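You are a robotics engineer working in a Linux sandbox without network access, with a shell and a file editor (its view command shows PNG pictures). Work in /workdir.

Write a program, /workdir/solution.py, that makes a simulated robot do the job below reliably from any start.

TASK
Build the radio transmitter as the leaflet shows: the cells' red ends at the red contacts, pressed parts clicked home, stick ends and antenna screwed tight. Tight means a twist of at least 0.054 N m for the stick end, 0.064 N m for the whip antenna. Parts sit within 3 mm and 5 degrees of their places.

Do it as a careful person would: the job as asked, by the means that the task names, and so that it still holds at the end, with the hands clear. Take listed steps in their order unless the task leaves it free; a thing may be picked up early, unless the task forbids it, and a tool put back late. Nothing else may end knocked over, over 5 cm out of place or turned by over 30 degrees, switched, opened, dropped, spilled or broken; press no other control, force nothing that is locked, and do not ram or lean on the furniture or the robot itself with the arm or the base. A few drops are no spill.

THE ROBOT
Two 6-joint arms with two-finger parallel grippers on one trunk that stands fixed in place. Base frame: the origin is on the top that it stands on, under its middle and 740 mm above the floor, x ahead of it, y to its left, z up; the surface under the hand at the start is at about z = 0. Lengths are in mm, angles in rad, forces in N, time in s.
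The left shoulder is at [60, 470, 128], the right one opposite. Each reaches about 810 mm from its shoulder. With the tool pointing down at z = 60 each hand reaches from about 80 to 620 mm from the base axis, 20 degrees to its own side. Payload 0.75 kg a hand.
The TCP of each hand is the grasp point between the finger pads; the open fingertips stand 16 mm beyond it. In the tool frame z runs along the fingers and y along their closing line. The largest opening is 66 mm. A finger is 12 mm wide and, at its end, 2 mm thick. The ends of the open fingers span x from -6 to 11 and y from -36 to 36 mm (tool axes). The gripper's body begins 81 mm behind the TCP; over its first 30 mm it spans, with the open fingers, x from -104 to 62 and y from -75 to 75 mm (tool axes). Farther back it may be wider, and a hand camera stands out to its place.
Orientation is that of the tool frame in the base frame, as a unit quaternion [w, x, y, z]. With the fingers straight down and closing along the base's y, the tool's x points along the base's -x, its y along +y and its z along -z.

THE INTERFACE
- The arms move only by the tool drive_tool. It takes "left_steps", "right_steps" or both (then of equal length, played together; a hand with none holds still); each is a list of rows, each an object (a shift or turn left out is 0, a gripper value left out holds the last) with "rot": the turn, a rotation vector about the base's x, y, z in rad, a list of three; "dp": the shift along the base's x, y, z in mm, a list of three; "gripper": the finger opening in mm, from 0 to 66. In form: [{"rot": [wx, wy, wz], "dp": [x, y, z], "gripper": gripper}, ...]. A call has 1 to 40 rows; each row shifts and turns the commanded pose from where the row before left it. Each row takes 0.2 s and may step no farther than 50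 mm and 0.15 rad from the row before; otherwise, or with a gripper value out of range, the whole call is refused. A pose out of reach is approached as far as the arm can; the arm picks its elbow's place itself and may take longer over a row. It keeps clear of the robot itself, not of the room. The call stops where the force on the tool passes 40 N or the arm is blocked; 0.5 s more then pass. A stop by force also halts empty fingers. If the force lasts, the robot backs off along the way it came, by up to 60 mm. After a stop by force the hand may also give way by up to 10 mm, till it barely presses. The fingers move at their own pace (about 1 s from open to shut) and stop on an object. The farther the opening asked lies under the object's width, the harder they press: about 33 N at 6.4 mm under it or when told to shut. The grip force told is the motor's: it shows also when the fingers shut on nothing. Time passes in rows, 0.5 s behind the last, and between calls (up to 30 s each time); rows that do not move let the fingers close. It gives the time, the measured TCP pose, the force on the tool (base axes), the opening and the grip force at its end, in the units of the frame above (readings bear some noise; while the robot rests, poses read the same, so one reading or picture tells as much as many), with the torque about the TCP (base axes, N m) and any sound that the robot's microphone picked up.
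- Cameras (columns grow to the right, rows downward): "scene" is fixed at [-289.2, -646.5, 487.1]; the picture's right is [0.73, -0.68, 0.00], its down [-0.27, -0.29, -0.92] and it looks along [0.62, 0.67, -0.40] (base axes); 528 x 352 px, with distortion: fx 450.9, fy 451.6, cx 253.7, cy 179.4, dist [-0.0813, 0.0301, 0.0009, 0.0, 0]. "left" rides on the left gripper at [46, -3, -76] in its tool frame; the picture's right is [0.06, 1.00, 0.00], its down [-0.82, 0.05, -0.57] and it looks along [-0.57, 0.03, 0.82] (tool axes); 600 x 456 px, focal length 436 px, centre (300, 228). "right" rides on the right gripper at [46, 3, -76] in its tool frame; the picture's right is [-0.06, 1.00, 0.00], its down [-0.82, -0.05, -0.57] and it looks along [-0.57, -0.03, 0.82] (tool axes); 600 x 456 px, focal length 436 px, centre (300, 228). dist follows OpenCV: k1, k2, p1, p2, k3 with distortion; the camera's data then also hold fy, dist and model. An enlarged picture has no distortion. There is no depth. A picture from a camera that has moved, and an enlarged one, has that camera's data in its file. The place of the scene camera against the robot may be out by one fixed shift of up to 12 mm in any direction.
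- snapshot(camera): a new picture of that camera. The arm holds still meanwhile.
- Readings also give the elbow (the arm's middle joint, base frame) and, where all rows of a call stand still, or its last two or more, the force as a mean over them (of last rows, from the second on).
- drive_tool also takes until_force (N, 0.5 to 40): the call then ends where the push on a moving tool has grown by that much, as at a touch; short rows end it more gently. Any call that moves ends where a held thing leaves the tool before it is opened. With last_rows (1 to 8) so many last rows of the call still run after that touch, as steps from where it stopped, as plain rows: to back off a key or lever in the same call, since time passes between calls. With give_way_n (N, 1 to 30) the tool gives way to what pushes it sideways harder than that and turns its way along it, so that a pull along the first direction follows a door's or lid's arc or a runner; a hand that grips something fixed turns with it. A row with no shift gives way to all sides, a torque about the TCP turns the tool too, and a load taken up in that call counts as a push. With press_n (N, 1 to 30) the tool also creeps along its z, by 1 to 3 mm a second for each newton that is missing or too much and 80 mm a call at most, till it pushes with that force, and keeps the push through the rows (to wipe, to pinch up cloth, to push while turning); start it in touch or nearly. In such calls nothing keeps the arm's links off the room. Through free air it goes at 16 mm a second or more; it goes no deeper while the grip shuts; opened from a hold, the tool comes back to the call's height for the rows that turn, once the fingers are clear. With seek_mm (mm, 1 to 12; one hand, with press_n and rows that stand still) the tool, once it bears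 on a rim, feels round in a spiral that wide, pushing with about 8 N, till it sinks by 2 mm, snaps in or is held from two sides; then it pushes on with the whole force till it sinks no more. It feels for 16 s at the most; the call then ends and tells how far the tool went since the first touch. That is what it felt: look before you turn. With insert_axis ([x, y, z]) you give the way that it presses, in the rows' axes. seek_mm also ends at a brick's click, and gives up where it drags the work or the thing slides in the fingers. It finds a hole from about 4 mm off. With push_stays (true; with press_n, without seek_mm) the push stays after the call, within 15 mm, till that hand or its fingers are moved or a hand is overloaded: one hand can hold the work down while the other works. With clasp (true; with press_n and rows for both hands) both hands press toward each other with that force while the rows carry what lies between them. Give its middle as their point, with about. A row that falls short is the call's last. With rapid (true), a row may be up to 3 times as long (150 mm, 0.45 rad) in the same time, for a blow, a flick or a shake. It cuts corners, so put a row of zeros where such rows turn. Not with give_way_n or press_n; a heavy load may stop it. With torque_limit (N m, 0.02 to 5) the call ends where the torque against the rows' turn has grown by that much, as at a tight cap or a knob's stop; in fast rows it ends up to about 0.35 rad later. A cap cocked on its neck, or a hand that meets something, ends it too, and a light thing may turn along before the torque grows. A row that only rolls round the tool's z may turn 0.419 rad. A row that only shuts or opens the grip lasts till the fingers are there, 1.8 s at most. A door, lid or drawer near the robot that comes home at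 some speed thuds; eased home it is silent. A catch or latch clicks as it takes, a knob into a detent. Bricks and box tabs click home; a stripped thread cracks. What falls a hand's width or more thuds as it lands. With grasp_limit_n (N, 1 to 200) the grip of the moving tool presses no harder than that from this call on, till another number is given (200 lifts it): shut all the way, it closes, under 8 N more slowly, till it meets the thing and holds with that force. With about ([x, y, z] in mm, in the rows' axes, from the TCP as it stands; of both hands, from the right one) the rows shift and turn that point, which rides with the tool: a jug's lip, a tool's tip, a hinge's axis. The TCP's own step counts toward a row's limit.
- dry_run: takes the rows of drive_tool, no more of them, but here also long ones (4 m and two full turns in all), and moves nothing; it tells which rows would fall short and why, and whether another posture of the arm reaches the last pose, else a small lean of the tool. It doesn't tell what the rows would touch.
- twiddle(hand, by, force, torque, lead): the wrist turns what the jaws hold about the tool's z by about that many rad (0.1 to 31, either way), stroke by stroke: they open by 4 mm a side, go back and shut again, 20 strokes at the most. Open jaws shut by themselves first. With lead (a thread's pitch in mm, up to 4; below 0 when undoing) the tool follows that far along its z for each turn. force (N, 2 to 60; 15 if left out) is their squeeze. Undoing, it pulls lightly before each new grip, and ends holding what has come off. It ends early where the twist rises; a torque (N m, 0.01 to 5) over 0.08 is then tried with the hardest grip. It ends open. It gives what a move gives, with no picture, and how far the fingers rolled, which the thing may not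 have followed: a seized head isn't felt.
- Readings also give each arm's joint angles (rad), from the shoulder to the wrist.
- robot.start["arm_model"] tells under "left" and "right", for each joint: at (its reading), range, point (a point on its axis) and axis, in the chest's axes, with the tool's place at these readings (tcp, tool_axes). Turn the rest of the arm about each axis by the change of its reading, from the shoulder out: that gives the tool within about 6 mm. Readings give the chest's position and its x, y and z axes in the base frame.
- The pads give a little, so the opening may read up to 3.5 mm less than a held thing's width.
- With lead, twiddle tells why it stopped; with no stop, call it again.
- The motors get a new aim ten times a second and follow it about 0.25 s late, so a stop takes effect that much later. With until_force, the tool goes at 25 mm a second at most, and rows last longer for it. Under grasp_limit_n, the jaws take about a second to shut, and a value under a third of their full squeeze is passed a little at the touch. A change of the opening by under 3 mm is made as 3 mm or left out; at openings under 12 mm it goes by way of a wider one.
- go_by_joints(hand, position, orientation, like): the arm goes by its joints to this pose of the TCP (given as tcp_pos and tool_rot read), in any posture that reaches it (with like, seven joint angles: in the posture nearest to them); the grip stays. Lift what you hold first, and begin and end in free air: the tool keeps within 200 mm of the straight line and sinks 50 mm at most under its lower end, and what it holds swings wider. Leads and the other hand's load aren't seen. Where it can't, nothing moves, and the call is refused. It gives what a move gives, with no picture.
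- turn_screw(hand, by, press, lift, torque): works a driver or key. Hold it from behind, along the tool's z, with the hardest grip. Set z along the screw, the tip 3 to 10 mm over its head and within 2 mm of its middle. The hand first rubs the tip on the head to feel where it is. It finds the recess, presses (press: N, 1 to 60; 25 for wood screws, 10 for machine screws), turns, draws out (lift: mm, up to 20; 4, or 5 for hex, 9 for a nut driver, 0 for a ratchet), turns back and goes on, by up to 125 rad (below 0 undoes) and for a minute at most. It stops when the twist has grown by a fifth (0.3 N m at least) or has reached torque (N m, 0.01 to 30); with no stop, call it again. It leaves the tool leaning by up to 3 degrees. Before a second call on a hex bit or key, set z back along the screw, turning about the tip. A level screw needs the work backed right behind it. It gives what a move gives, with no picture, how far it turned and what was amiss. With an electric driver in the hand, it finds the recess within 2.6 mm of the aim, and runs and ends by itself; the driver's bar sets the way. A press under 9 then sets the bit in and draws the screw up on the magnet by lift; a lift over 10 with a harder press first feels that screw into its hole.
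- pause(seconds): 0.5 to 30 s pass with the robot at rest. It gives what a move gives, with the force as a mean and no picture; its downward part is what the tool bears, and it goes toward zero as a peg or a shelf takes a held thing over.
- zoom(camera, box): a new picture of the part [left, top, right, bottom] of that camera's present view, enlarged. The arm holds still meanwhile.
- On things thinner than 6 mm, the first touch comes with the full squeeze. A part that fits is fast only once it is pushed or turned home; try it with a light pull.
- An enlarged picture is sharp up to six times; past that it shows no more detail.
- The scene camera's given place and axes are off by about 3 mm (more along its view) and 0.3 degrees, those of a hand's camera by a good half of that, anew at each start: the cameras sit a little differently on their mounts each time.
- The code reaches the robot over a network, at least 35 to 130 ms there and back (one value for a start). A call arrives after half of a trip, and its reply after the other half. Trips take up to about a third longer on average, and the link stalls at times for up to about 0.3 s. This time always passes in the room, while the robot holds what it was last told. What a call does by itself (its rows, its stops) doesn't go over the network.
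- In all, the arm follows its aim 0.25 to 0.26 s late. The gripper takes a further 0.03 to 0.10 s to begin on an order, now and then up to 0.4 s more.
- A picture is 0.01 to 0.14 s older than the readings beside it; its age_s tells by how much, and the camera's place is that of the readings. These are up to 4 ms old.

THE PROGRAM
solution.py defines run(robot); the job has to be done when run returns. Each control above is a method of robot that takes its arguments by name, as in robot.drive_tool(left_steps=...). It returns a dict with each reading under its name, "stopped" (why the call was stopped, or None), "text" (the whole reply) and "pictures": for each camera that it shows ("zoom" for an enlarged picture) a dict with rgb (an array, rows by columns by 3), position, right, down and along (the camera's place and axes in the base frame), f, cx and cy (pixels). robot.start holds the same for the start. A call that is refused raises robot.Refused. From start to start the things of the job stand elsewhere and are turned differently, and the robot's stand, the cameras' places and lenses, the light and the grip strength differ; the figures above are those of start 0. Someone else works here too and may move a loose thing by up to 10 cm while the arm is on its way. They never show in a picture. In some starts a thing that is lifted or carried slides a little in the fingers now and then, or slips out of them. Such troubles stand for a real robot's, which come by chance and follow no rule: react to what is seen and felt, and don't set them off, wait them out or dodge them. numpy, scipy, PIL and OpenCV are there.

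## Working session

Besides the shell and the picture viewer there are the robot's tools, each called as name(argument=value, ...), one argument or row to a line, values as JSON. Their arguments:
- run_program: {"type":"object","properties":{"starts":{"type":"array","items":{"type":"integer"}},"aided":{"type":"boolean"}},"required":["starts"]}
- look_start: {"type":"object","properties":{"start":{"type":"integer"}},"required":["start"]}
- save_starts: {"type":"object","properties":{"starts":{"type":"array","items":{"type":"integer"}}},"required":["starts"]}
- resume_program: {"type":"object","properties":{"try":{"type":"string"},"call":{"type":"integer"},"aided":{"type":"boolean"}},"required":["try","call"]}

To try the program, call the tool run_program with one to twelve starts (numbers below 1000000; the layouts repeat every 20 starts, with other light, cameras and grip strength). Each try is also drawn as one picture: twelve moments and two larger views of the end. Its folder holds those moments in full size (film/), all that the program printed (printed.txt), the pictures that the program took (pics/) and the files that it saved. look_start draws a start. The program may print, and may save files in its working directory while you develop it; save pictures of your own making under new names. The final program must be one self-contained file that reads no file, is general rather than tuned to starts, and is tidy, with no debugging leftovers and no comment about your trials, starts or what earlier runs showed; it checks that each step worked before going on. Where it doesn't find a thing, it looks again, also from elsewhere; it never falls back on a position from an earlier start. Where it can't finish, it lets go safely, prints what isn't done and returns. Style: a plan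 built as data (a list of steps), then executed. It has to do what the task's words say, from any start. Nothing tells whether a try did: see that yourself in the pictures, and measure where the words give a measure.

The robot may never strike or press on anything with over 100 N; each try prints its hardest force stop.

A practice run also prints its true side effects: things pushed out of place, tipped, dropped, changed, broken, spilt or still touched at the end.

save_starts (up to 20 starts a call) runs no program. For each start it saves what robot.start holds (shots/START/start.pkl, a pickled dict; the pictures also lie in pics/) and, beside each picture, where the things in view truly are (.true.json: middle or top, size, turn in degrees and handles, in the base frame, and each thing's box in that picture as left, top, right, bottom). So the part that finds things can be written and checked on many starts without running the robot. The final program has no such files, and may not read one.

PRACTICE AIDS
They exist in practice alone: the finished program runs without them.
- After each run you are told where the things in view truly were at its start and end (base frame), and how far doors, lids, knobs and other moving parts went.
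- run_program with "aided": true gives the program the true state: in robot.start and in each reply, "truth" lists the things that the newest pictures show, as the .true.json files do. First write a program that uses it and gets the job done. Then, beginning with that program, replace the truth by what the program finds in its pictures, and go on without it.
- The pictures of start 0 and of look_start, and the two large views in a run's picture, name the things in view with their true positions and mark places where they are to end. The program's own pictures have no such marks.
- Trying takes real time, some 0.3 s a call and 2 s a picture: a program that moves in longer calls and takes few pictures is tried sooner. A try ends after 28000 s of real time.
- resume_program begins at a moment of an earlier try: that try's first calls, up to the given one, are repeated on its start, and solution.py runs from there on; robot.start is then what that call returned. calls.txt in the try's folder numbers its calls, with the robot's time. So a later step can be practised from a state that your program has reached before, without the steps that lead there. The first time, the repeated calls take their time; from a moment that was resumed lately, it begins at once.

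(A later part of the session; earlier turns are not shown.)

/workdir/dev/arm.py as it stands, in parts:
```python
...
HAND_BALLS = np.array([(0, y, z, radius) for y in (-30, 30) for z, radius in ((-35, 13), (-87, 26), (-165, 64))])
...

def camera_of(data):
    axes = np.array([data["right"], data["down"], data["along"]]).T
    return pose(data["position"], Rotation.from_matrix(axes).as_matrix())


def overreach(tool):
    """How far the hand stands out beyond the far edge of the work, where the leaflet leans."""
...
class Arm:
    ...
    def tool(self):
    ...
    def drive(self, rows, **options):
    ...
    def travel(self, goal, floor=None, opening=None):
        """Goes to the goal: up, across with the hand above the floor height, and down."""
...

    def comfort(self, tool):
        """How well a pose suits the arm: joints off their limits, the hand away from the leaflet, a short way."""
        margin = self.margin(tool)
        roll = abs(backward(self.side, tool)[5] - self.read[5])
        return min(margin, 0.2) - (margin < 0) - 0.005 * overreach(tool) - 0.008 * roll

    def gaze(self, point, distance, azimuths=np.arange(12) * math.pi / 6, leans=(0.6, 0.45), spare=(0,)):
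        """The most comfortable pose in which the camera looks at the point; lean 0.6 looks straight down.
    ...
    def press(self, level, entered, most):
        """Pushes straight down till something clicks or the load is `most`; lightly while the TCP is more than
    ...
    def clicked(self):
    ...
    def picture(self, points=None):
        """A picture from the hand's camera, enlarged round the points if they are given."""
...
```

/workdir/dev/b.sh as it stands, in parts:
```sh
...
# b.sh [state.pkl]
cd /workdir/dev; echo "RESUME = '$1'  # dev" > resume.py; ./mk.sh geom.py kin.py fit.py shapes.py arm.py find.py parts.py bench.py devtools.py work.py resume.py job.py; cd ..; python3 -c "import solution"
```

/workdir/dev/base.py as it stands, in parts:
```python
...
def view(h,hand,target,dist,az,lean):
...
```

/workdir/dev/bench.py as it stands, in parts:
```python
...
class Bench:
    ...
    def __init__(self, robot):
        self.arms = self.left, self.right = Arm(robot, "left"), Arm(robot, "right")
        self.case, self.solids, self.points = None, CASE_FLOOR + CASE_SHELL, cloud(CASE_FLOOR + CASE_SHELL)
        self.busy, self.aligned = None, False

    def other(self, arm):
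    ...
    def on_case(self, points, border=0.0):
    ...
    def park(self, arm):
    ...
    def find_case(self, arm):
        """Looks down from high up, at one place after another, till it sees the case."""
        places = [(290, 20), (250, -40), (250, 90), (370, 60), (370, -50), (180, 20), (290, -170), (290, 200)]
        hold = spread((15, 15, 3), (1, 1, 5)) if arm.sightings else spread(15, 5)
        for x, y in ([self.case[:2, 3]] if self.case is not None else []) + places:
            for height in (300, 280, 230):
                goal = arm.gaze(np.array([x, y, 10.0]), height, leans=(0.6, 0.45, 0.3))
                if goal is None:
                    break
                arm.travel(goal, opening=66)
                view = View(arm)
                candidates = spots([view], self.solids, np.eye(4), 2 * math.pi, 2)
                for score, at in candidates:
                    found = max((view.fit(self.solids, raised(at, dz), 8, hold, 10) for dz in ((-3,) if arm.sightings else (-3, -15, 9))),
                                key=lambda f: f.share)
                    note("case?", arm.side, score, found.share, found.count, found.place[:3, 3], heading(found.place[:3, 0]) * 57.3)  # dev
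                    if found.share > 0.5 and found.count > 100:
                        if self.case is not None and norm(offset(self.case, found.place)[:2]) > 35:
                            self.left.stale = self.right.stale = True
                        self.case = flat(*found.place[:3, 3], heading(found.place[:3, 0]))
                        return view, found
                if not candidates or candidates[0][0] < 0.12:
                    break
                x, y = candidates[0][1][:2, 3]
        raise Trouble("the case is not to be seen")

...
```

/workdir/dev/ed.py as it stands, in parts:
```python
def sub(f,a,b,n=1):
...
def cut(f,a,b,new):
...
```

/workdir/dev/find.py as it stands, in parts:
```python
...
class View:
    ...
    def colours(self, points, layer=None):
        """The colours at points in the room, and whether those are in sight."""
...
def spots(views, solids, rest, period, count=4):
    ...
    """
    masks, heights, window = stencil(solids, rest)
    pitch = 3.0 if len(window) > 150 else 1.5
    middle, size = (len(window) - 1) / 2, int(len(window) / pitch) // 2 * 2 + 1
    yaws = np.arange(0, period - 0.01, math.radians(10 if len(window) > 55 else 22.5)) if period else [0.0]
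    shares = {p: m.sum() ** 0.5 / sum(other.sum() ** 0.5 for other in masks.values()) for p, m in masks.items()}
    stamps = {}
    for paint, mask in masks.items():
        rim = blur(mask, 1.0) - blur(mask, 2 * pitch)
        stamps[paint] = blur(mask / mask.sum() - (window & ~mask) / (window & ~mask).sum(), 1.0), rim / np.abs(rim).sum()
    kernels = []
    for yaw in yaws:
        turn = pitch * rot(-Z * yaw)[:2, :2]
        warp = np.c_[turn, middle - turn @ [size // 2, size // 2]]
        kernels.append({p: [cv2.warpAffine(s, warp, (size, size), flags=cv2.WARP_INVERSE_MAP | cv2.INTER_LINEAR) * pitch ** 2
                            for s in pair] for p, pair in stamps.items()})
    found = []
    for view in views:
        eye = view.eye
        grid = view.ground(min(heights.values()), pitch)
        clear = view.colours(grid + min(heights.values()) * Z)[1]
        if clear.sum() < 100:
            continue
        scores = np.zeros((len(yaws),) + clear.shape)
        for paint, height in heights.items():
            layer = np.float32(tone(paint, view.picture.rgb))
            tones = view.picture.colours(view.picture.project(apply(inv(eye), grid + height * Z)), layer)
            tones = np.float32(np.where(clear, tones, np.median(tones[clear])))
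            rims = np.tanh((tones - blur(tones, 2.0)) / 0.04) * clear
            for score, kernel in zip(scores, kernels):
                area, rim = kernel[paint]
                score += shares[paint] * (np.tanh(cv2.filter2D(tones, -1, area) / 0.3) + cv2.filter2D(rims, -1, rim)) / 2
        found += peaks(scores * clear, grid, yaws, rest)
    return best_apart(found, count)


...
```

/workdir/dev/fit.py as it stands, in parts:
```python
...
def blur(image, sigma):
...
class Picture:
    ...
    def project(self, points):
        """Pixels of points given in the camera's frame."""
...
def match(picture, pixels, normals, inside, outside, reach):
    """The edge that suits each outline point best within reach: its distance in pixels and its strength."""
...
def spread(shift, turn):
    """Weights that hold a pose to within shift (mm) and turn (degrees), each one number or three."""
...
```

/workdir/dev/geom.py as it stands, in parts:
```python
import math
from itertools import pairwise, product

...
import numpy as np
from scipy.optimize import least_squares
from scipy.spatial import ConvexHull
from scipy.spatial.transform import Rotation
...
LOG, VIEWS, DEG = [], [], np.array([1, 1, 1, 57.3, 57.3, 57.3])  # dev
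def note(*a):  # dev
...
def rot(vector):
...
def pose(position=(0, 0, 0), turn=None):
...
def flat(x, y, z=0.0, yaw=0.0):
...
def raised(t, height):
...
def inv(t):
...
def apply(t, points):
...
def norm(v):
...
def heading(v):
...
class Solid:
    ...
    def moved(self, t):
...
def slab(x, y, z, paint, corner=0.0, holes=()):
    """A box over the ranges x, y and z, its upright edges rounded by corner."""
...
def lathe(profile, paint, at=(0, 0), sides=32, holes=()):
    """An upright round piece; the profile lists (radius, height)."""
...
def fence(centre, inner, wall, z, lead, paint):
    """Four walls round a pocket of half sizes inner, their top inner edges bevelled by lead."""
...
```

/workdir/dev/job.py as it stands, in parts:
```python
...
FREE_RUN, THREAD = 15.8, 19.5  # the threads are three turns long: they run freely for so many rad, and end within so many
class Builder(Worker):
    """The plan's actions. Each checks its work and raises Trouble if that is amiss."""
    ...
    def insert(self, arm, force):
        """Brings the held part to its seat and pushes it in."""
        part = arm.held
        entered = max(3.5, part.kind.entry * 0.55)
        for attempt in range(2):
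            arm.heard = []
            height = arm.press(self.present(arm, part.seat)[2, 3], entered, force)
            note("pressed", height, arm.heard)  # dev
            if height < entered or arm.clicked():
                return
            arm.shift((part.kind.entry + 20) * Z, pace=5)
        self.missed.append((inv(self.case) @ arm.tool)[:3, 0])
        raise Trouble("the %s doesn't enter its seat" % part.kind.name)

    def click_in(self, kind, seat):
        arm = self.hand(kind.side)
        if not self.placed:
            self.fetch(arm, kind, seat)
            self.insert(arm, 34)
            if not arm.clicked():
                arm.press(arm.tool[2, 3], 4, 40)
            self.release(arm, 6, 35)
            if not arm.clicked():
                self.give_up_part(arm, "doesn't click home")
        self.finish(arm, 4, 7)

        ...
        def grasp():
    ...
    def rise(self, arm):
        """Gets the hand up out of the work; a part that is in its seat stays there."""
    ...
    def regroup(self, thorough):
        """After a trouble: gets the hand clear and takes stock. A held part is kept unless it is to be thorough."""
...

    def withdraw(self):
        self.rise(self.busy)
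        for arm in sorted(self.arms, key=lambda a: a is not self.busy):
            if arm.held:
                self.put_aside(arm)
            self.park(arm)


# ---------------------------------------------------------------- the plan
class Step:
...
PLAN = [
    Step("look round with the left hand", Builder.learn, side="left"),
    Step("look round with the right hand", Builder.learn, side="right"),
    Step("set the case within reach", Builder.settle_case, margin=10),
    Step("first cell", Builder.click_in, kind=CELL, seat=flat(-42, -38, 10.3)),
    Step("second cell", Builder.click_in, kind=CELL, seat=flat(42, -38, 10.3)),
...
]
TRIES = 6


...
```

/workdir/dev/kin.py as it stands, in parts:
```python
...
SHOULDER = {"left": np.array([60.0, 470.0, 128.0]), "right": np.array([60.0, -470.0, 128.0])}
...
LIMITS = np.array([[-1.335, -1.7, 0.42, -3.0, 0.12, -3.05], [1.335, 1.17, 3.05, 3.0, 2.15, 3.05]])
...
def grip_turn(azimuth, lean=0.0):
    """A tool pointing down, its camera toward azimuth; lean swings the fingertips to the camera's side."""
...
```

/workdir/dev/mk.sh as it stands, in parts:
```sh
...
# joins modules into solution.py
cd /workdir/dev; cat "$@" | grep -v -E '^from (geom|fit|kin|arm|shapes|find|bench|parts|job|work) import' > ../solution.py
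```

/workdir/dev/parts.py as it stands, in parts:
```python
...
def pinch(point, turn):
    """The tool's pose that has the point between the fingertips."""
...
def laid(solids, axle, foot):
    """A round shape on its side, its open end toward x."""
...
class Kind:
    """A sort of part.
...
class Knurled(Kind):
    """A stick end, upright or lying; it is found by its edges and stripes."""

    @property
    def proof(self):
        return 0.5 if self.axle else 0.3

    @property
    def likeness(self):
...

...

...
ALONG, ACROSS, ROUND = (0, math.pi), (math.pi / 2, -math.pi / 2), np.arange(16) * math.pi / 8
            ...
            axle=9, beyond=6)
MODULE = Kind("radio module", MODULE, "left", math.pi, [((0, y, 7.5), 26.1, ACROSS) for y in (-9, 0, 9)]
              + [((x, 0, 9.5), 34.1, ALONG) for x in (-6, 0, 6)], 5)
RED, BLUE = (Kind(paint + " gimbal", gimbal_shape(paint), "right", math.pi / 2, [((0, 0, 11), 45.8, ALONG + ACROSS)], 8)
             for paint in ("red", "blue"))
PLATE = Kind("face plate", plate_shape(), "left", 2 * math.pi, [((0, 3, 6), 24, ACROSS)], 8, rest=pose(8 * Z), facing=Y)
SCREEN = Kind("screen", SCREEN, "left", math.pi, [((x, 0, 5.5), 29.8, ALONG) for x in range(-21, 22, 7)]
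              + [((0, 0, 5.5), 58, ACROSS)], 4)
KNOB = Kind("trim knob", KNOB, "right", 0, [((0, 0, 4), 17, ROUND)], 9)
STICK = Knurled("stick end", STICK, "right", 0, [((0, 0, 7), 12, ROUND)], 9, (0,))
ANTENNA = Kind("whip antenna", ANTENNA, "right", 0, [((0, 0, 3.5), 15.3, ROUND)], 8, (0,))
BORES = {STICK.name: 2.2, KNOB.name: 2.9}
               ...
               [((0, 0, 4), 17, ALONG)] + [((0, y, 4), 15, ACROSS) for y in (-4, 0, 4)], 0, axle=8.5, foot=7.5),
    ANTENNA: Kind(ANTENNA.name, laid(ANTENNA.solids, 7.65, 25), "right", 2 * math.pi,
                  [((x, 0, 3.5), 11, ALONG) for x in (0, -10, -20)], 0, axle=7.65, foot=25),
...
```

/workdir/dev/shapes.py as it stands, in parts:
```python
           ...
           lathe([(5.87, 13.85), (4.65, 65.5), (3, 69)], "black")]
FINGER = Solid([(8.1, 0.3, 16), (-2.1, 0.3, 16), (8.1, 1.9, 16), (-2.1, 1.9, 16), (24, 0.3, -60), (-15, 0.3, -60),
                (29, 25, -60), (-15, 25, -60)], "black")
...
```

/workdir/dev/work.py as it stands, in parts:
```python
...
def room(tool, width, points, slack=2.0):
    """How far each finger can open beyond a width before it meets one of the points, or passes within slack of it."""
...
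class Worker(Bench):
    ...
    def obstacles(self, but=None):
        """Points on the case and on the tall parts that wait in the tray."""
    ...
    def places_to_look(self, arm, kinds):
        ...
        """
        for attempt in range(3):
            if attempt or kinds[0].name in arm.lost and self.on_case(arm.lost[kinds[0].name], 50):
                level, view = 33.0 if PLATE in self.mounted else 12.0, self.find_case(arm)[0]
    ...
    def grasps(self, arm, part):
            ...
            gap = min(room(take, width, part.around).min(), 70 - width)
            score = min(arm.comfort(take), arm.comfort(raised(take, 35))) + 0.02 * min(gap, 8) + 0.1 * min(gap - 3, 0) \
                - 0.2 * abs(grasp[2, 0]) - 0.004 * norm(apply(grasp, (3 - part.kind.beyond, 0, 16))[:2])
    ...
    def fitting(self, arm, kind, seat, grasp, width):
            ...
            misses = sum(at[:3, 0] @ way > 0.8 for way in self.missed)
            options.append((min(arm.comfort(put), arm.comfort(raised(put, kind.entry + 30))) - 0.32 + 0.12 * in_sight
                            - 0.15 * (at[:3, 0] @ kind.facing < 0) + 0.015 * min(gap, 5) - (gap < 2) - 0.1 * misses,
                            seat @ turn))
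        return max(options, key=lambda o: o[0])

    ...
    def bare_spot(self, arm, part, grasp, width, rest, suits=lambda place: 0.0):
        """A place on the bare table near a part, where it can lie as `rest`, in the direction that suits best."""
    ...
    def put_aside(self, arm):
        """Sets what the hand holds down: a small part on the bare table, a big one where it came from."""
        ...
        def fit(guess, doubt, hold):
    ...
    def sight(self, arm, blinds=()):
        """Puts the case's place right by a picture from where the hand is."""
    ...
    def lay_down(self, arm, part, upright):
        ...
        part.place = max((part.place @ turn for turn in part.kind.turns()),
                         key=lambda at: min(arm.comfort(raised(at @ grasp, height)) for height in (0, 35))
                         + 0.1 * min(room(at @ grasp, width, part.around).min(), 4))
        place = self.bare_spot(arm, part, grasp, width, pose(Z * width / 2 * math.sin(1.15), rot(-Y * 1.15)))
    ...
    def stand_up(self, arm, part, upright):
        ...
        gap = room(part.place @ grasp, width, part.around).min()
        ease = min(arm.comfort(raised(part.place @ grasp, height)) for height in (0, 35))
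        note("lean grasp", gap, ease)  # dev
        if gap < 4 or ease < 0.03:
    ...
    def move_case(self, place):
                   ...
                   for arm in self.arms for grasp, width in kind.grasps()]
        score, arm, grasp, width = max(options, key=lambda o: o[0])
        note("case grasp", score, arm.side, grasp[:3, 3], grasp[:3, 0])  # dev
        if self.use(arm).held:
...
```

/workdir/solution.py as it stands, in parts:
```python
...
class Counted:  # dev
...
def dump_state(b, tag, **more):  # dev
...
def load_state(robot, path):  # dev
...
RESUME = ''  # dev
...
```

```bash
cd /workdir/dev; cat ed.py; for f in geom kin fit shapes arm find parts bench work job; do awk -v f=$f 'length>120 && !/# dev/ {print f":"FNR": "$0}' $f.py; done
```

```text
def sub(f,a,b,n=1):
    s=open(f).read(); assert a in s,(f,a); open(f,'w').write(s.replace(a,b) if n==0 else s.replace(a,b,n))
def cut(f,a,b,new):
    s=open(f).read(); i=s.index(a); j=s.index(b,i) if b else len(s); open(f,'w').write(s[:i]+new+s[j:])
shapes:32:     return solids + [lathe([(6, 6.5), (6, 30)], "blind", (0, 54), 12), lathe([(4.77, 30), (4.77, 35.1)], "yellow", (0, 54), 24),
shapes:49:     return [slab((-88, 88), (-66, 66), (0, 3.1), "white", 7.1, holes), slab((-12, 12), (-9, 33), (3.1, 16.2), "white", 3),
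shapes:50:             lathe([(6, 15), (6, 16.25)], "black", (0, 20)), *fence((0, -36), (29.5, 15.5), 2.6, (3.1, 6.85), (1.5, 2.5), "black")]
shapes:53: MODULE = [slab((-13.07, 13.07), (-17.05, 17.05), (3.3, 14.5), "orange", 0.5), slab((-14.05, 14.05), (-18, 18), (0, 3.3), "blue"),
shapes:55: SCREEN = [slab((-29, 29), (-14.9, 14.9), (0, 11.5), "black", 0.3), slab((-25.15, 25.15), (-11.55, 11.55), (11.5, 11.9), "white")]
arm:71:         apart = np.hypot(np.linalg.norm(balls[:, :2] - SHOULDER[self.side][:2], axis=1), np.maximum(balls[:, 2] - 43, 0))
arm:177:             options.append((self.comfort(tool) - 0.001 * more - 0.2 * abs(lean - leans[0]) - (overreach(tool) > 5), tool))
arm:220:         """Turns the held part clockwise about its own axis; slowly, if a torque limit is given. True if that stops it."""
arm:223:         count, options = (int(angle / 0.14) + 1, {"torque_limit": limit}) if limit else (int(angle / 0.28) + 1, {"rapid": True})
arm:224:         stopped = self.drive([{"rot": list(axis * angle / count)}] * count + [{}] * 2, about=list(about), **options)["stopped"]
arm:263:         doubt = np.r_[np.radians([1, 1, 1.2, 3, 3, 3]), [1.5] * 3, [0.005] * 3, 1.0, [1e3, 1e3, 10] * len(self.sightings)]
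find:92:         stamps[paint] = blur(mask / mask.sum() - (window & ~mask) / (window & ~mask).sum(), 1.0), rim / np.abs(rim).sum()
find:97:         kernels.append({p: [cv2.warpAffine(s, warp, (size, size), flags=cv2.WARP_INVERSE_MAP | cv2.INTER_LINEAR) * pitch ** 2
find:114:                 score += shares[paint] * (np.tanh(cv2.filter2D(tones, -1, area) / 0.3) + cv2.filter2D(rims, -1, rim)) / 2
find:134:     """The run of the edges in a grid of brightness: complex, at twice their normal's angle, near 1 where they are plain."""
find:153:     angles, heights = np.meshgrid(heading((inv(place) @ view.eye)[:3, 3]) + np.linspace(-0.9, 0.9, 110), np.linspace(3, 16, 40))
find:158:     alike = np.convolve(upper * lower, np.ones(16), "valid") / (np.convolve(upper ** 2 + lower ** 2, np.ones(16), "valid") / 2 + 0.5)
find:191:         light = view.picture.colours(view.picture.project(apply(inv(view.eye) @ place, grid)), view.picture.raw).mean(-1)
parts:35:         self.corners = np.array([(x, y, z) for x in (low[0], high[0]) for y in (low[1], high[1]) for z in (low[2], high[2])])
parts:121: UPTURNED = {kind: Kind(kind.name, [kind.solids[0].moved(pose(Z * kind.height, rot(X * math.pi)))], "right", 0, kind.grips, 0)
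parts:125:                    [((x, 0, 3), 12, ALONG) for x in (-5, 0, 5)] + [((0, y, 3), 20, ACROSS) for y in (-4.5, -2.5, 0, 2.5, 4.5)],
bench:65:                     found = max((view.fit(self.solids, raised(at, dz), 8, hold, 10) for dz in ((-3,) if arm.sightings else (-3, -15, 9))),
work:118:                 other = part.kind.fit(view, part.place @ pose(top, rot(0.2 * tilt)) @ pose(-top), 3, spread((1.5, 1.5, 3), 10))
work:277:         worth = np.minimum(np.minimum(space, from_case - 20), kind.radius + 28) - 0.04 * distance - 0.06 * np.abs(reach - 330)
work:283:                 score = 0.01 * worth[::6, ::6].flat[k] + min(arm.comfort(place @ grasp), arm.comfort(raised(place @ grasp, 40))) \
work:337:             fits.append(view.fit(self.solids, self.case, doubt, spread((doubt, doubt, 0.7), (0.25, 0.25, doubt / 3)), 5, blinds))
work:428:         grasp, points = pinch((0, 0, kind.axle - 1.8 - 1.5 * (upright is ANTENNA)), grip_turn(0, 0.58)), self.obstacles(upright)
work:439:         place = self.bare_spot(arm, part, grasp, width, rest, lambda at: arm.comfort(pose(at[:3, 3] + 30 * Z, grip_turn(math.pi))))
work:445:         return gap < 2.5 and self.on_case(apply(part.place, part.corners), 20).any() and not self.on_case(part.place[:3, 3])
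work:460:         """What places are worth: the worst seat counts most, but little beyond a fair margin; the first goes before the rest."""
work:467:         """The place (x, y, yaw) for the case that has the seats within reach and room round it, most of all at keep_off."""
work:487:         options = [(min(arm.comfort(raised(at @ grasp, h)) for at in (self.case, goal) for h in (0, 40)) - 0.2 * abs(grasp[2, 0])
job:6: FREE_RUN, THREAD = 15.8, 19.5  # the threads are three turns long: they run freely for so many rad, and end within so many
job:161:             part.turned, part.stops, top = part.turned + arm.read[5] - roll, part.stops + stopped, max(top, arm.tool[2, 3])
job:181:                 goal = arm.gaze(apply(self.case @ seat, kind.corners.mean(0)), 200, leans=(0.45, 0.3, 0.6), spare=(0, 50))
job:191:             if found.share > (0.3 if afresh else 0.45) and norm(miss[:3]) < shift and norm(miss[3:5]) < math.radians(tilt):
```

```bash
cd /workdir/dev; mkdir -p old3; cp geom.py kin.py fit.py shapes.py arm.py find.py parts.py bench.py work.py job.py old3/; cp ../solution.py old3/solution_052.py
python3 - <<'P'
from ed import *
f='shapes.py'
sub(f,'''    return solids + [lathe([(6, 6.5), (6, 30)], "blind", (0, 54), 12), lathe([(4.77, 30), (4.77, 35.1)], "yellow", (0, 54), 24),
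''','''    return solids + [lathe([(6, 6.5), (6, 30)], "blind", (0, 54), 12),
                     lathe([(4.77, 30), (4.77, 35.1)], "yellow", (0, 54), 24),
''')
sub(f,'''    return [slab((-88, 88), (-66, 66), (0, 3.1), "white", 7.1, holes), slab((-12, 12), (-9, 33), (3.1, 16.2), "white", 3),
            lathe([(6, 15), (6, 16.25)], "black", (0, 20)), *fence((0, -36), (29.5, 15.5), 2.6, (3.1, 6.85), (1.5, 2.5), "black")]
''','''    return [slab((-88, 88), (-66, 66), (0, 3.1), "white", 7.1, holes),
            slab((-12, 12), (-9, 33), (3.1, 16.2), "white", 3), lathe([(6, 15), (6, 16.25)], "black", (0, 20)),
            *fence((0, -36), (29.5, 15.5), 2.6, (3.1, 6.85), (1.5, 2.5), "black")]
''')
sub(f,'''"orange", 0.5), slab((-14.05''','''"orange", 0.5),
          slab((-14.05''')
sub(f,'''"black", 0.3), slab((-25.15''','''"black", 0.3),
          slab((-25.15''')
f='arm.py'
sub(f,'''        apart = np.hypot(np.linalg.norm(balls[:, :2] - SHOULDER[self.side][:2], axis=1), np.maximum(balls[:, 2] - 43, 0))
        return float(min((q - LIMITS[0]).min(), (LIMITS[1] - q).min(), ((apart - HAND_BALLS[:, 3]).min() - 136) / 200))
''','''        aside = np.linalg.norm(balls[:, :2] - SHOULDER[self.side][:2], axis=1)
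        apart = np.hypot(aside, np.maximum(balls[:, 2] - 43, 0)) - HAND_BALLS[:, 3]
        return float(min((q - LIMITS[0]).min(), (LIMITS[1] - q).min(), (apart.min() - 136) / 200))
''')
sub(f,'''            options.append((self.comfort(tool) - 0.001 * more - 0.2 * abs(lean - leans[0]) - (overreach(tool) > 5), tool))
''','''            score = self.comfort(tool) - 0.001 * more - 0.2 * abs(lean - leans[0]) - (overreach(tool) > 5)
            options.append((score, tool))
''')
sub(f,'''"""Turns the held part clockwise about its own axis; slowly, if a torque limit is given. True if that stops it."""''',
      '''"""Turns the held part clockwise about its axis; slowly, if a torque limit is given. True if that stops it."""''')
sub(f,'''        count, options = (int(angle / 0.14) + 1, {"torque_limit": limit}) if limit else (int(angle / 0.28) + 1, {"rapid": True})
        stopped = self.drive([{"rot": list(axis * angle / count)}] * count + [{}] * 2, about=list(about), **options)["stopped"]
''','''        pace, options = (0.14, {"torque_limit": limit}) if limit else (0.28, {"rapid": True})
        count = int(angle / pace) + 1
        rows = [{"rot": list(axis * angle / count)}] * count + [{}] * 2
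        stopped = self.drive(rows, about=list(about), **options)["stopped"]
''')
sub(f,'''        doubt = np.r_[np.radians([1, 1, 1.2, 3, 3, 3]), [1.5] * 3, [0.005] * 3, 1.0, [1e3, 1e3, 10] * len(self.sightings)]
''','''        doubt = np.r_[np.radians([1, 1, 1.2, 3, 3, 3]), [1.5] * 3, [0.005] * 3, 1.0,  # joints, mount, the table's height
                      [1e3, 1e3, 10] * len(self.sightings)]
''')
f='find.py'
sub(f,'''        rim = blur(mask, 1.0) - blur(mask, 2 * pitch)
        stamps[paint] = blur(mask / mask.sum() - (window & ~mask) / (window & ~mask).sum(), 1.0), rim / np.abs(rim).sum()
''','''        rim, surround = blur(mask, 1.0) - blur(mask, 2 * pitch), window & ~mask
        stamps[paint] = blur(mask / mask.sum() - surround / surround.sum(), 1.0), rim / np.abs(rim).sum()
''')
sub(f,'''        warp = np.c_[turn, middle - turn @ [size // 2, size // 2]]
        kernels.append({p: [cv2.warpAffine(s, warp, (size, size), flags=cv2.WARP_INVERSE_MAP | cv2.INTER_LINEAR) * pitch ** 2
                            for s in pair] for p, pair in stamps.items()})
''','''        warp, flags = np.c_[turn, middle - turn @ [size // 2, size // 2]], cv2.WARP_INVERSE_MAP | cv2.INTER_LINEAR
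        kernels.append({p: [cv2.warpAffine(s, warp, (size, size), flags=flags) * pitch ** 2 for s in pair]
                        for p, pair in stamps.items()})
''')
sub(f,'''                area, rim = kernel[paint]
                score += shares[paint] * (np.tanh(cv2.filter2D(tones, -1, area) / 0.3) + cv2.filter2D(rims, -1, rim)) / 2
''','''                area, rim = cv2.filter2D(tones, -1, kernel[paint][0]), cv2.filter2D(rims, -1, kernel[paint][1])
                score += shares[paint] * (np.tanh(area / 0.3) + rim) / 2
''')
sub(f,'''"""The run of the edges in a grid of brightness: complex, at twice their normal's angle, near 1 where they are plain."""''',
      '''"""The run of the edges in a grid of brightness: complex, at twice their normal's angle, near 1 where plain."""''')
sub(f,'''    angles, heights = np.meshgrid(heading((inv(place) @ view.eye)[:3, 3]) + np.linspace(-0.9, 0.9, 110), np.linspace(3, 16, 40))
''','''    front = heading((inv(place) @ view.eye)[:3, 3])
    angles, heights = np.meshgrid(front + np.linspace(-0.9, 0.9, 110), np.linspace(3, 16, 40))
''')
sub(f,'''    alike = np.convolve(upper * lower, np.ones(16), "valid") / (np.convolve(upper ** 2 + lower ** 2, np.ones(16), "valid") / 2 + 0.5)
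    return float(alike.mean())
''','''    alike, power = (np.convolve(v, np.ones(16), "valid") for v in (upper * lower, upper ** 2 + lower ** 2))
    return float((alike / (power / 2 + 0.5)).mean())
''')
sub(f,'''        light = view.picture.colours(view.picture.project(apply(inv(view.eye) @ place, grid)), view.picture.raw).mean(-1)
''','''        pixels = view.picture.project(apply(inv(view.eye) @ place, grid))
        light = view.picture.colours(pixels, view.picture.raw).mean(-1)
''')
f='parts.py'
sub(f,'''        self.corners = np.array([(x, y, z) for x in (low[0], high[0]) for y in (low[1], high[1]) for z in (low[2], high[2])])
''','''        self.corners = np.array(list(product(*zip(low, high))))
''')
sub(f,'''UPTURNED = {kind: Kind(kind.name, [kind.solids[0].moved(pose(Z * kind.height, rot(X * math.pi)))], "right", 0, kind.grips, 0)
            for kind in (STICK, KNOB)}
''','''UPTURNED = {kind: Kind(kind.name, [kind.solids[0].moved(pose(Z * kind.height, rot(X * math.pi)))], "right", 0,
                       kind.grips, 0) for kind in (STICK, KNOB)}
''')
sub(f,'''                   [((x, 0, 3), 12, ALONG) for x in (-5, 0, 5)] + [((0, y, 3), 20, ACROSS) for y in (-4.5, -2.5, 0, 2.5, 4.5)],
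                   0, axle=6, foot=10),
''','''                   [((x, 0, 3), 12, ALONG) for x in (-5, 0, 5)]
                   + [((0, y, 3), 20, ACROSS) for y in (-4.5, -2.5, 0, 2.5, 4.5)], 0, axle=6, foot=10),
''')
f='bench.py'
sub(f,'''        hold = spread((15, 15, 3), (1, 1, 5)) if arm.sightings else spread(15, 5)
''','''        hold, levels = (spread((15, 15, 3), (1, 1, 5)), [-3]) if arm.sightings else (spread(15, 5), [-3, -15, 9])
''')
sub(f,'''                    found = max((view.fit(self.solids, raised(at, dz), 8, hold, 10) for dz in ((-3,) if arm.sightings else (-3, -15, 9))),
                                key=lambda f: f.share)
''','''                    found = max((view.fit(self.solids, raised(at, z), 8, hold, 10) for z in levels),
                                key=lambda f: f.share)
''')
sub(f,'''        self.busy, self.aligned = None, False
''','''        self.busy, self.aligned = self.right, False  # the arm that may be over the work; whether the two agree
''')
f='work.py'
sub(f,'''                other = part.kind.fit(view, part.place @ pose(top, rot(0.2 * tilt)) @ pose(-top), 3, spread((1.5, 1.5, 3), 10))
                found = max(found, other, key=lambda f: f.share)
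''','''                aslant = part.place @ pose(top, rot(0.2 * tilt)) @ pose(-top)
                found = max(found, part.kind.fit(view, aslant, 3, spread((1.5, 1.5, 3), 10)), key=lambda f: f.share)
''')
sub(f,'''        worth = np.minimum(np.minimum(space, from_case - 20), kind.radius + 28) - 0.04 * distance - 0.06 * np.abs(reach - 330)
''','''        space = np.minimum(space, from_case - 20)
        worth = np.minimum(space, kind.radius + 28) - 0.04 * distance - 0.06 * np.abs(reach - 330)
''')
sub(f,'''                score = 0.01 * worth[::6, ::6].flat[k] + min(arm.comfort(place @ grasp), arm.comfort(raised(place @ grasp, 40))) \\
                    + suits(place) - (room(place @ grasp, width, points).min() < 8)
''','''                score = 0.01 * worth[::6, ::6].flat[k] + arm.comfort(place @ grasp, 40) + suits(place) \\
                    - (room(place @ grasp, width, points).min() < 8)
''')
sub(f,'''            score = min(arm.comfort(take), arm.comfort(raised(take, 35))) + 0.02''','''            score = arm.comfort(take, 35) + 0.02''')
sub(f,'''            options.append((min(arm.comfort(put), arm.comfort(raised(put, kind.entry + 30))) - 0.32 + 0.12 * in_sight
                            - 0.15 * (at[:3, 0] @ kind.facing < 0) + 0.015 * min(gap, 5) - (gap < 2) - 0.1 * misses,
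                            seat @ turn))
''','''            score = arm.comfort(put, kind.entry + 30) - 0.32 + 0.12 * in_sight - 0.15 * (at[:3, 0] @ kind.facing < 0) \\
                + 0.015 * min(gap, 5) - (gap < 2) - 0.1 * misses
            options.append((score, seat @ turn))
''')
sub(f,'''key=lambda at: min(arm.comfort(raised(at @ grasp, height)) for height in (0, 35))
                         + 0.1''','''key=lambda at: arm.comfort(at @ grasp, 35)
                         + 0.1''')
sub(f,'''        ease = min(arm.comfort(raised(part.place @ grasp, height)) for height in (0, 35))
''','''        ease = arm.comfort(part.place @ grasp, 35)
''')
sub(f,'''            fits.append(view.fit(self.solids, self.case, doubt, spread((doubt, doubt, 0.7), (0.25, 0.25, doubt / 3)), 5, blinds))
''','''            hold = spread((doubt, doubt, 0.7), (0.25, 0.25, doubt / 3))
            fits.append(view.fit(self.solids, self.case, doubt, hold, 5, blinds))
''')
sub(f,'''        grasp, points = pinch((0, 0, kind.axle - 1.8 - 1.5 * (upright is ANTENNA)), grip_turn(0, 0.58)), self.obstacles(upright)
        gap = room(part.place @ grasp, width, part.around).min()
''','''        grasp = pinch((0, 0, kind.axle - 1.8 - 1.5 * (upright is ANTENNA)), grip_turn(0, 0.58))
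        gap, points = room(part.place @ grasp, width, part.around).min(), self.obstacles(upright)
''')
sub(f,'''        place = self.bare_spot(arm, part, grasp, width, rest, lambda at: arm.comfort(pose(at[:3, 3] + 30 * Z, grip_turn(math.pi))))
''','''        place = self.bare_spot(arm, part, grasp, width, rest,
                               lambda at: arm.comfort(pose(at[:3, 3] + 30 * Z, grip_turn(math.pi))))
''')
sub(f,'''        return gap < 2.5 and self.on_case(apply(part.place, part.corners), 20).any() and not self.on_case(part.place[:3, 3])
''','''        beside = self.on_case(apply(part.place, part.corners), 20).any() and not self.on_case(part.place[:3, 3])
        return beside and gap < 2.5
''')
sub(f,'''"""What places are worth: the worst seat counts most, but little beyond a fair margin; the first goes before the rest."""''',
      '''"""What places are worth: the next seat counts most, then the worst one, but little beyond a fair margin."""''')
sub(f,'''"""The place (x, y, yaw) for the case that has the seats within reach and room round it, most of all at keep_off."""''',
      '''"""The case's place (x, y, yaw) with the seats within reach and room round it, most of all at keep_off."""''')
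sub(f,'''        options = [(min(arm.comfort(raised(at @ grasp, h)) for at in (self.case, goal) for h in (0, 40)) - 0.2 * abs(grasp[2, 0])
''','''        options = [(min(arm.comfort(at @ grasp, 40) for at in (self.case, goal)) - 0.2 * abs(grasp[2, 0])
''')
sub('arm.py','''    def comfort(self, tool):
        """How well a pose suits the arm: joints off their limits, the hand away from the leaflet, a short way."""
        margin = self.margin(tool)
''','''    def comfort(self, tool, lift=0.0):
        """How well a pose, and a lift from it, suit the arm: joints off their limits, away from the leaflet, near."""
        if lift:
            return min(self.comfort(tool), self.comfort(raised(tool, lift)))
        margin = self.margin(tool)
''')
f='job.py'
sub(f,'''FREE_RUN, THREAD = 15.8, 19.5  # the threads are three turns long: they run freely for so many rad, and end within so many
''','''FREE_RUN, THREAD = 15.8, 19.5  # the threads are three turns long: they end between so many rad and so many
''')
sub(f,'''            part.turned, part.stops, top = part.turned + arm.read[5] - roll, part.stops + stopped, max(top, arm.tool[2, 3])
''','''            part.turned += arm.read[5] - roll
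            part.stops += stopped
            top = max(top, arm.tool[2, 3])
''')
sub(f,'''                goal = arm.gaze(apply(self.case @ seat, kind.corners.mean(0)), 200, leans=(0.45, 0.3, 0.6), spare=(0, 50))
''','''                middle = apply(self.case @ seat, kind.corners.mean(0))
                goal = arm.gaze(middle, 200, leans=(0.45, 0.3, 0.6), spare=(0, 50))
''')
sub(f,'''            if found.share > (0.3 if afresh else 0.45) and norm(miss[:3]) < shift and norm(miss[3:5]) < math.radians(tilt):
''','''            near = norm(miss[:3]) < shift and norm(miss[3:5]) < math.radians(tilt)
            if near and found.share > (0.3 if afresh else 0.45):
''')
sub(f,'''            if not arm.clicked():
                arm.press(arm.tool[2, 3], 4, 40)
''','''            if not arm.clicked() and arm.width > arm.held.width - 2.5:
                arm.press(arm.tool[2, 3], 4, 40)
''')
sub(f,'''    def withdraw(self):
        self.rise(self.busy)
        for arm in sorted(self.arms, key=lambda a: a is not self.busy):
            if arm.held:
                self.put_aside(arm)
            self.park(arm)
''','''    def withdraw(self):
        """Sets down what the hands still hold, and takes them away from the work."""
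        self.rise(self.busy)
        for arm in self.busy, self.other(self.busy):
            if arm.held:
                self.put_aside(arm)
            self.park(arm)
''')
cut(f,'TRIES = 6\n',None,'''CLEAR_HANDS = Step("clear the hands", Builder.withdraw)
TRIES = 6


def carry_out(builder, step, refusal):
    """Does one step, again after a trouble. False if it can't be done."""
    for attempt in range(TRIES):
        try:
            if attempt and step is not CLEAR_HANDS:
                builder.regroup(thorough=attempt > 1)
            step.action(builder, **step.details)
            return True
        except (Trouble, refusal, ValueError, cv2.error) as trouble:
            print("%s: %s" % (step.name, trouble))
            note("TROUBLE", step.name, trouble, "" if isinstance(trouble, Trouble) else traceback.format_exc())  # dev
    return False


def run(robot):
    robot = Counted(robot); LOG.append(open("log.txt", "w")); t0, c0 = time.time(), time.process_time()  # dev
    if RESUME: robot.start = dict(robot.start, pictures=pickle.load(open("/workdir/shots/0/start.pkl", "rb"))["pictures"])  # dev
    builder, todo = Builder(robot), list(PLAN)
    if RESUME: builder, more = load_state(robot, RESUME); todo = PLAN[more["n"]:]  # dev
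    def mark(): note("=====", todo[0].name if todo else "clear", "real", round(time.time() - t0), "cpu", round(time.process_time() - c0), "sim", robot.t, "MB", resource.getrusage(0).ru_maxrss // 1000); dump_state(builder, len(PLAN) - len(todo), n=len(PLAN) - len(todo))  # dev
    mark()  # dev
    while todo and carry_out(builder, todo[0], robot.Refused):
        todo.pop(0)
        mark()  # dev
    if not carry_out(builder, CLEAR_HANDS, robot.Refused):
        todo.append(CLEAR_HANDS)
    print("not done: " + ", ".join(step.name for step in todo) if todo else "the transmitter is built")
    note("===== end real", round(time.time() - t0), "cpu", round(time.process_time() - c0), "sim", robot.t)  # dev
''')
sub('geom.py','import math\n','''"""Builds the radio transmitter.

Shapes of the kit's parts are matched to the hand cameras' pictures. Each arm first calibrates its joints and its camera
on the case. Then the steps of PLAN, at the end of this file, are carried out in their order: a part is found, picked
up, measured between the fingers, brought to its seat, pressed, laid or screwed in, and checked by sound and by sight.
A step that goes wrong is taken up again from what is seen then.
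"""
import math
''')
P
cat > final.py <<'P'
"""Joins the modules without their dev lines."""
import re, ast, sys
text = ""
for name in "geom kin fit shapes arm find parts bench work job".split():
    lines = [l for l in open("/workdir/dev/%s.py" % name).read().splitlines()
             if not l.rstrip().endswith("# dev") and not re.match(r"from (geom|fit|kin|arm|shapes|find|bench|parts|job|work) import", l)]
    text += "\n".join(lines).strip("\n") + "\n\n\n"
text = re.sub(r"\n+(# -{20,})", r"\n\n\n\1", text).rstrip("\n") + "\n"
open(sys.argv[1], "w").write(text)
tree = ast.parse(text)
used = {n.id for n in ast.walk(tree) if isinstance(n, ast.Name) and isinstance(n.ctx, ast.Load)} | {n.attr for n in ast.walk(tree) if isinstance(n, ast.Attribute) and isinstance(n.ctx, ast.Load)}
for n in ast.walk(tree):
    if isinstance(n, (ast.FunctionDef, ast.ClassDef)) and n.name not in used and not n.name.startswith("__"): print("unused def", n.name)
    if isinstance(n, ast.alias) and (n.asname or n.name) not in used: print("unused import", n.name)
    if isinstance(n, ast.Attribute) and isinstance(n.ctx, ast.Store) and n.attr not in used: print("unused attr", n.attr)
    if isinstance(n, ast.FunctionDef):
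        load = {m.id for m in ast.walk(n) if isinstance(m, ast.Name) and isinstance(m.ctx, ast.Load)}
        for v in {m.id for m in ast.walk(n) if isinstance(m, ast.Name) and isinstance(m.ctx, ast.Store)} | {a.arg for a in n.args.args}:
            if v not in load and v not in ("_", "self"): print("unused local", n.name, v)
for n in tree.body:
    if isinstance(n, ast.Assign):
        for m in ast.walk(n.targets[0]):
            if isinstance(m, ast.Name) and m.id not in used: print("unused global", m.id)
import builtins
stored = {n.id for n in ast.walk(tree) if isinstance(n, ast.Name) and isinstance(n.ctx, ast.Store)} | {n.name for n in ast.walk(tree) if isinstance(n, (ast.FunctionDef, ast.ClassDef, ast.ExceptHandler))} | {n.arg for n in ast.walk(tree) if isinstance(n, ast.arg)} | {n.asname or n.name for n in ast.walk(tree) if isinstance(n, ast.alias)} | set(dir(builtins))
print("undefined", {n.id for n in ast.walk(tree) if isinstance(n, ast.Name)} - stored)
for k, l in enumerate(text.splitlines(), 1):
    if len(l) > 120 or l != l.rstrip(): print("line", k, len(l), l)
print(len(text.splitlines()), "lines")
P
python3 final.py /tmp/final.py
```

```text
unused def turn_of
unused local spots score
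unused import least_squares
unused local find_case score
unused local present attempt
unused local move_case score
unused local settle_case attempt
unused local insert attempt
undefined set()
line 739 121         doubt = np.r_[np.radians([1, 1, 1.2, 3, 3, 3]), [1.5] * 3, [0.005] * 3, 1.0,  # joints, mount, the table's height
1988 lines
```

```bash
cd /workdir/dev; python3 - <<'P'
from ed import *
cut('arm.py','def turn_of','def camera_of','')
sub('geom.py','from scipy.optimize import least_squares\n','')
sub('bench.py','for score, at in candidates:','for _, at in candidates:')
sub('bench.py','arm.side, score, found.share','arm.side, _, found.share')
sub('work.py','        score, arm, grasp, width = max(options','        _, arm, grasp, width = max(options')
sub('work.py','note("case grasp", score,','note("case grasp", _,')
sub('work.py','''        for attempt in range(3):
            arm.travel(raised(self.case @ seat''','''        for _ in range(3):
            arm.travel(raised(self.case @ seat''')
sub('job.py','''        for attempt in range(3):
            now =''','''        for _ in range(3):
            now =''')
sub('job.py','''        for attempt in range(2):
            arm.heard''','''        for _ in range(2):
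            arm.heard''')
sub('arm.py',"# joints, mount, the table's height","# joints, mount, table height")
P
python3 final.py /tmp/final.py; grep -n -E "note\(|LOG|VIEWS|open\(|pickle|print\(|imwrite|time\b" /tmp/final.py; grep -n "#" /tmp/final.py | cut -c1-170; sed -n 1,30p /tmp/final.py
```

```text
unused local spots score
undefined set()
1983 lines
1973:            print("%s: %s" % (step.name, trouble))
1983:    print("not done: " + ", ".join(step.name for step in todo) if todo else "the transmitter is built")
17:# ---------------------------------------------------------------- poses
86:# ---------------------------------------------------------------- shapes
177:# ---------------------------------------------------------------- the arms' geometry
229:# ---------------------------------------------------------------- matching shapes to pictures
311:    sliver = (paints[1] != paints[3]) & (paints[0] != "orange")  # the module's edge stands out even beside a sliver
407:# ---------------------------------------------------------------- the kit's shapes, each about the middle of its foot
479:# ---------------------------------------------------------------- moving and looking
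481:SAG = np.array([0, -15, -8, 0, 0, 0]) * 1e-3  # a resting joint's command minus its angle
482:PLAY = np.array([2, 9, 5, 2, 2.5, 2.5]) * 1e-3  # how far friction lets the command run ahead of that
483:STIFFNESS = np.array([70, 265, 235, 30, 50, 10]) * 1e3  # N mm a radian
509:        self.bias, self.way = np.zeros(6), np.zeros(6)  # what the joints' readings lack, and the way each last moved
510:        self.glide = []  # the upward force that friction feigns while the tool sinks freely
512:        self.lost = {}  # where parts were last known to be before they got loose, by their names
513:        self.views, self.gone = [], None  # the last survey of its side of the table, and points on what has left since
733:        waist = np.eye(6)[0] * self.bias[0]  # one arm alone can't tell its waist's bias
734:        doubt = np.r_[np.radians([1, 1, 1.2, 3, 3, 3]), [1.5] * 3, [0.005] * 3, 1.0,  # joints, mount, table height
761:# ---------------------------------------------------------------- finding things
966:# ---------------------------------------------------------------- the kit's parts
990:    proof, likeness = 0.55, 1.0  # the share of its outline that proves it; the score it has among spots
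1062:        self.pinched = None  # the point of it that the fingertips shut on
1063:        self.turned, self.stops, self.tight = 0.0, 0, False  # how its screwing has gone
1097:# ---------------------------------------------------------------- knowing the bench
1109:        self.busy, self.aligned = self.right, False  # the arm that may be over the work; whether the two agree
1218:# ---------------------------------------------------------------- handling parts
1239:        self.mounted, self.tall = {}, {}  # the seats that each kind has taken; points on the tall parts that wait
1244:        self.vain = np.zeros((0, 3))  # where it was looked for in vain
1245:        self.bumps = []  # where the fingers met something beside it
1246:        self.missed = []  # how the hand stood when it missed its seat
1701:# ---------------------------------------------------------------- building
1703:ROLL_RANGE = 2.7  # the wrist screws from minus this to plus this
1704:FREE_RUN, THREAD = 15.8, 19.5  # the threads are three turns long: they end between so many rad and so many
1712:        self.placed = None  # the part that is in its seat but not yet finished and checked
1935:# ---------------------------------------------------------------- the plan
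"""Builds the radio transmitter.

Shapes of the kit's parts are matched to the hand cameras' pictures. Each arm first calibrates its joints and its camera
on the case. Then the steps of PLAN, at the end of this file, are carried out in their order: a part is found, picked
up, measured between the fingers, brought to its seat, pressed, laid or screwed in, and checked by sound and by sight.
A step that goes wrong is taken up again from what is seen then.
"""
import math
from itertools import pairwise, product

import cv2
import numpy as np
from scipy.spatial import ConvexHull
from scipy.spatial.transform import Rotation


# ---------------------------------------------------------------- poses

X, Y, Z = np.eye(3)


def rot(vector):
    return Rotation.from_rotvec(np.asarray(vector, float)).as_matrix()


def rotvec(matrix):
    return Rotation.from_matrix(matrix).as_rotvec()


def pose(position=(0, 0, 0), turn=None):
```

```bash
cd /workdir/dev; python3 - <<'P'
from ed import *
cut('shapes.py','MODULE = [slab','FINGER = Solid','''MODULE_SHAPE = [slab((-13.07, 13.07), (-17.05, 17.05), (3.3, 14.5), "orange", 0.5),
                slab((-14.05, 14.05), (-18, 18), (0, 3.3), "blue"),
                *(slab((x - 0.95, x + 0.95), (-15.05, 15.05), (14.5, 17.75), "orange") for x in range(-10, 11, 5))]
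SCREEN_SHAPE = [slab((-29, 29), (-14.9, 14.9), (0, 11.5), "black", 0.3),
                slab((-25.15, 25.15), (-11.55, 11.55), (11.5, 11.9), "white")]
CELL_SHAPE = [solid.moved(pose(9 * Z, rot(Y * math.pi / 2))) for solid in (
    lathe([(8.1, -32.4), (8.87, -31.6), (8.87, 22.3)], "green", sides=40),
    lathe([(9, 22.3), (9, 31.4), (8.2, 32.2)], "red", sides=40),
    lathe([(4.1, 32.2), (4.1, 32.5)], "white", sides=24), lathe([(7.2, -32.5), (7.2, -31.4)], "white"))]
KNOB_SHAPE = [lathe([(8.5, 0), (8.5, 13.9)], "yellow", sides=48),
              lathe([(8.1, 13.9), (7.2, 15)], "yellow bevel", sides=48),
              lathe([(7.2, 14.9), (7.2, 15.02)], "yellow top", sides=48)]
STICK_SHAPE = [lathe([(6, 0), (6, 19)], "steel", sides=40), lathe([(5.65, 19), (5, 20)], "steel bevel", sides=40),
               lathe([(5, 19.9), (5, 20.02)], "steel top", sides=40)]
ANTENNA_SHAPE = [lathe([(7.3, 0), (7.65, 0.6), (7.65, 13.25), (7.3, 13.85)], "yellow", sides=40),
                 lathe([(5.87, 13.85), (4.65, 65.5), (3, 69)], "black")]
''')
for n,l in (('CELL','cell'),('MODULE','radio module'),('SCREEN','screen'),('KNOB','trim knob'),('STICK','stick end'),('ANTENNA','whip antenna')):
    sub('parts.py','"%s", %s,'%(l,n),'"%s", %s_SHAPE,'%(l,n))
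sub('parts.py','laid(ANTENNA.solids,','laid(ANTENNA_SHAPE,')
P
python3 final.py /tmp/final.py; python3 - <<'P'
import importlib.util, numpy as np, os
os.chdir('/tmp')
def load(p,n):
    s=importlib.util.spec_from_file_location(n,p); m=importlib.util.module_from_spec(s); s.loader.exec_module(m); return m
a,b=load('/tmp/final.py','a'),load('/workdir/dev/old3/solution_052.py','b')
for n in 'CELL MODULE SCREEN KNOB STICK ANTENNA PLATE RED BLUE'.split():
    x,y=getattr(a,n),getattr(b,n); print(n,np.array_equal(x.points,y.points),np.array_equal(x.corners,y.corners),[s.paint for s in x.solids]==[s.paint for s in y.solids])
P
cp /tmp/final.py /workdir/solution.py
```

```text
unused local spots score
undefined set()
1984 lines
CELL True True True
MODULE True True True
SCREEN True True True
KNOB True True True
STICK True True True
ANTENNA True True True
PLATE True True True
RED True True True
BLUE True True True
```

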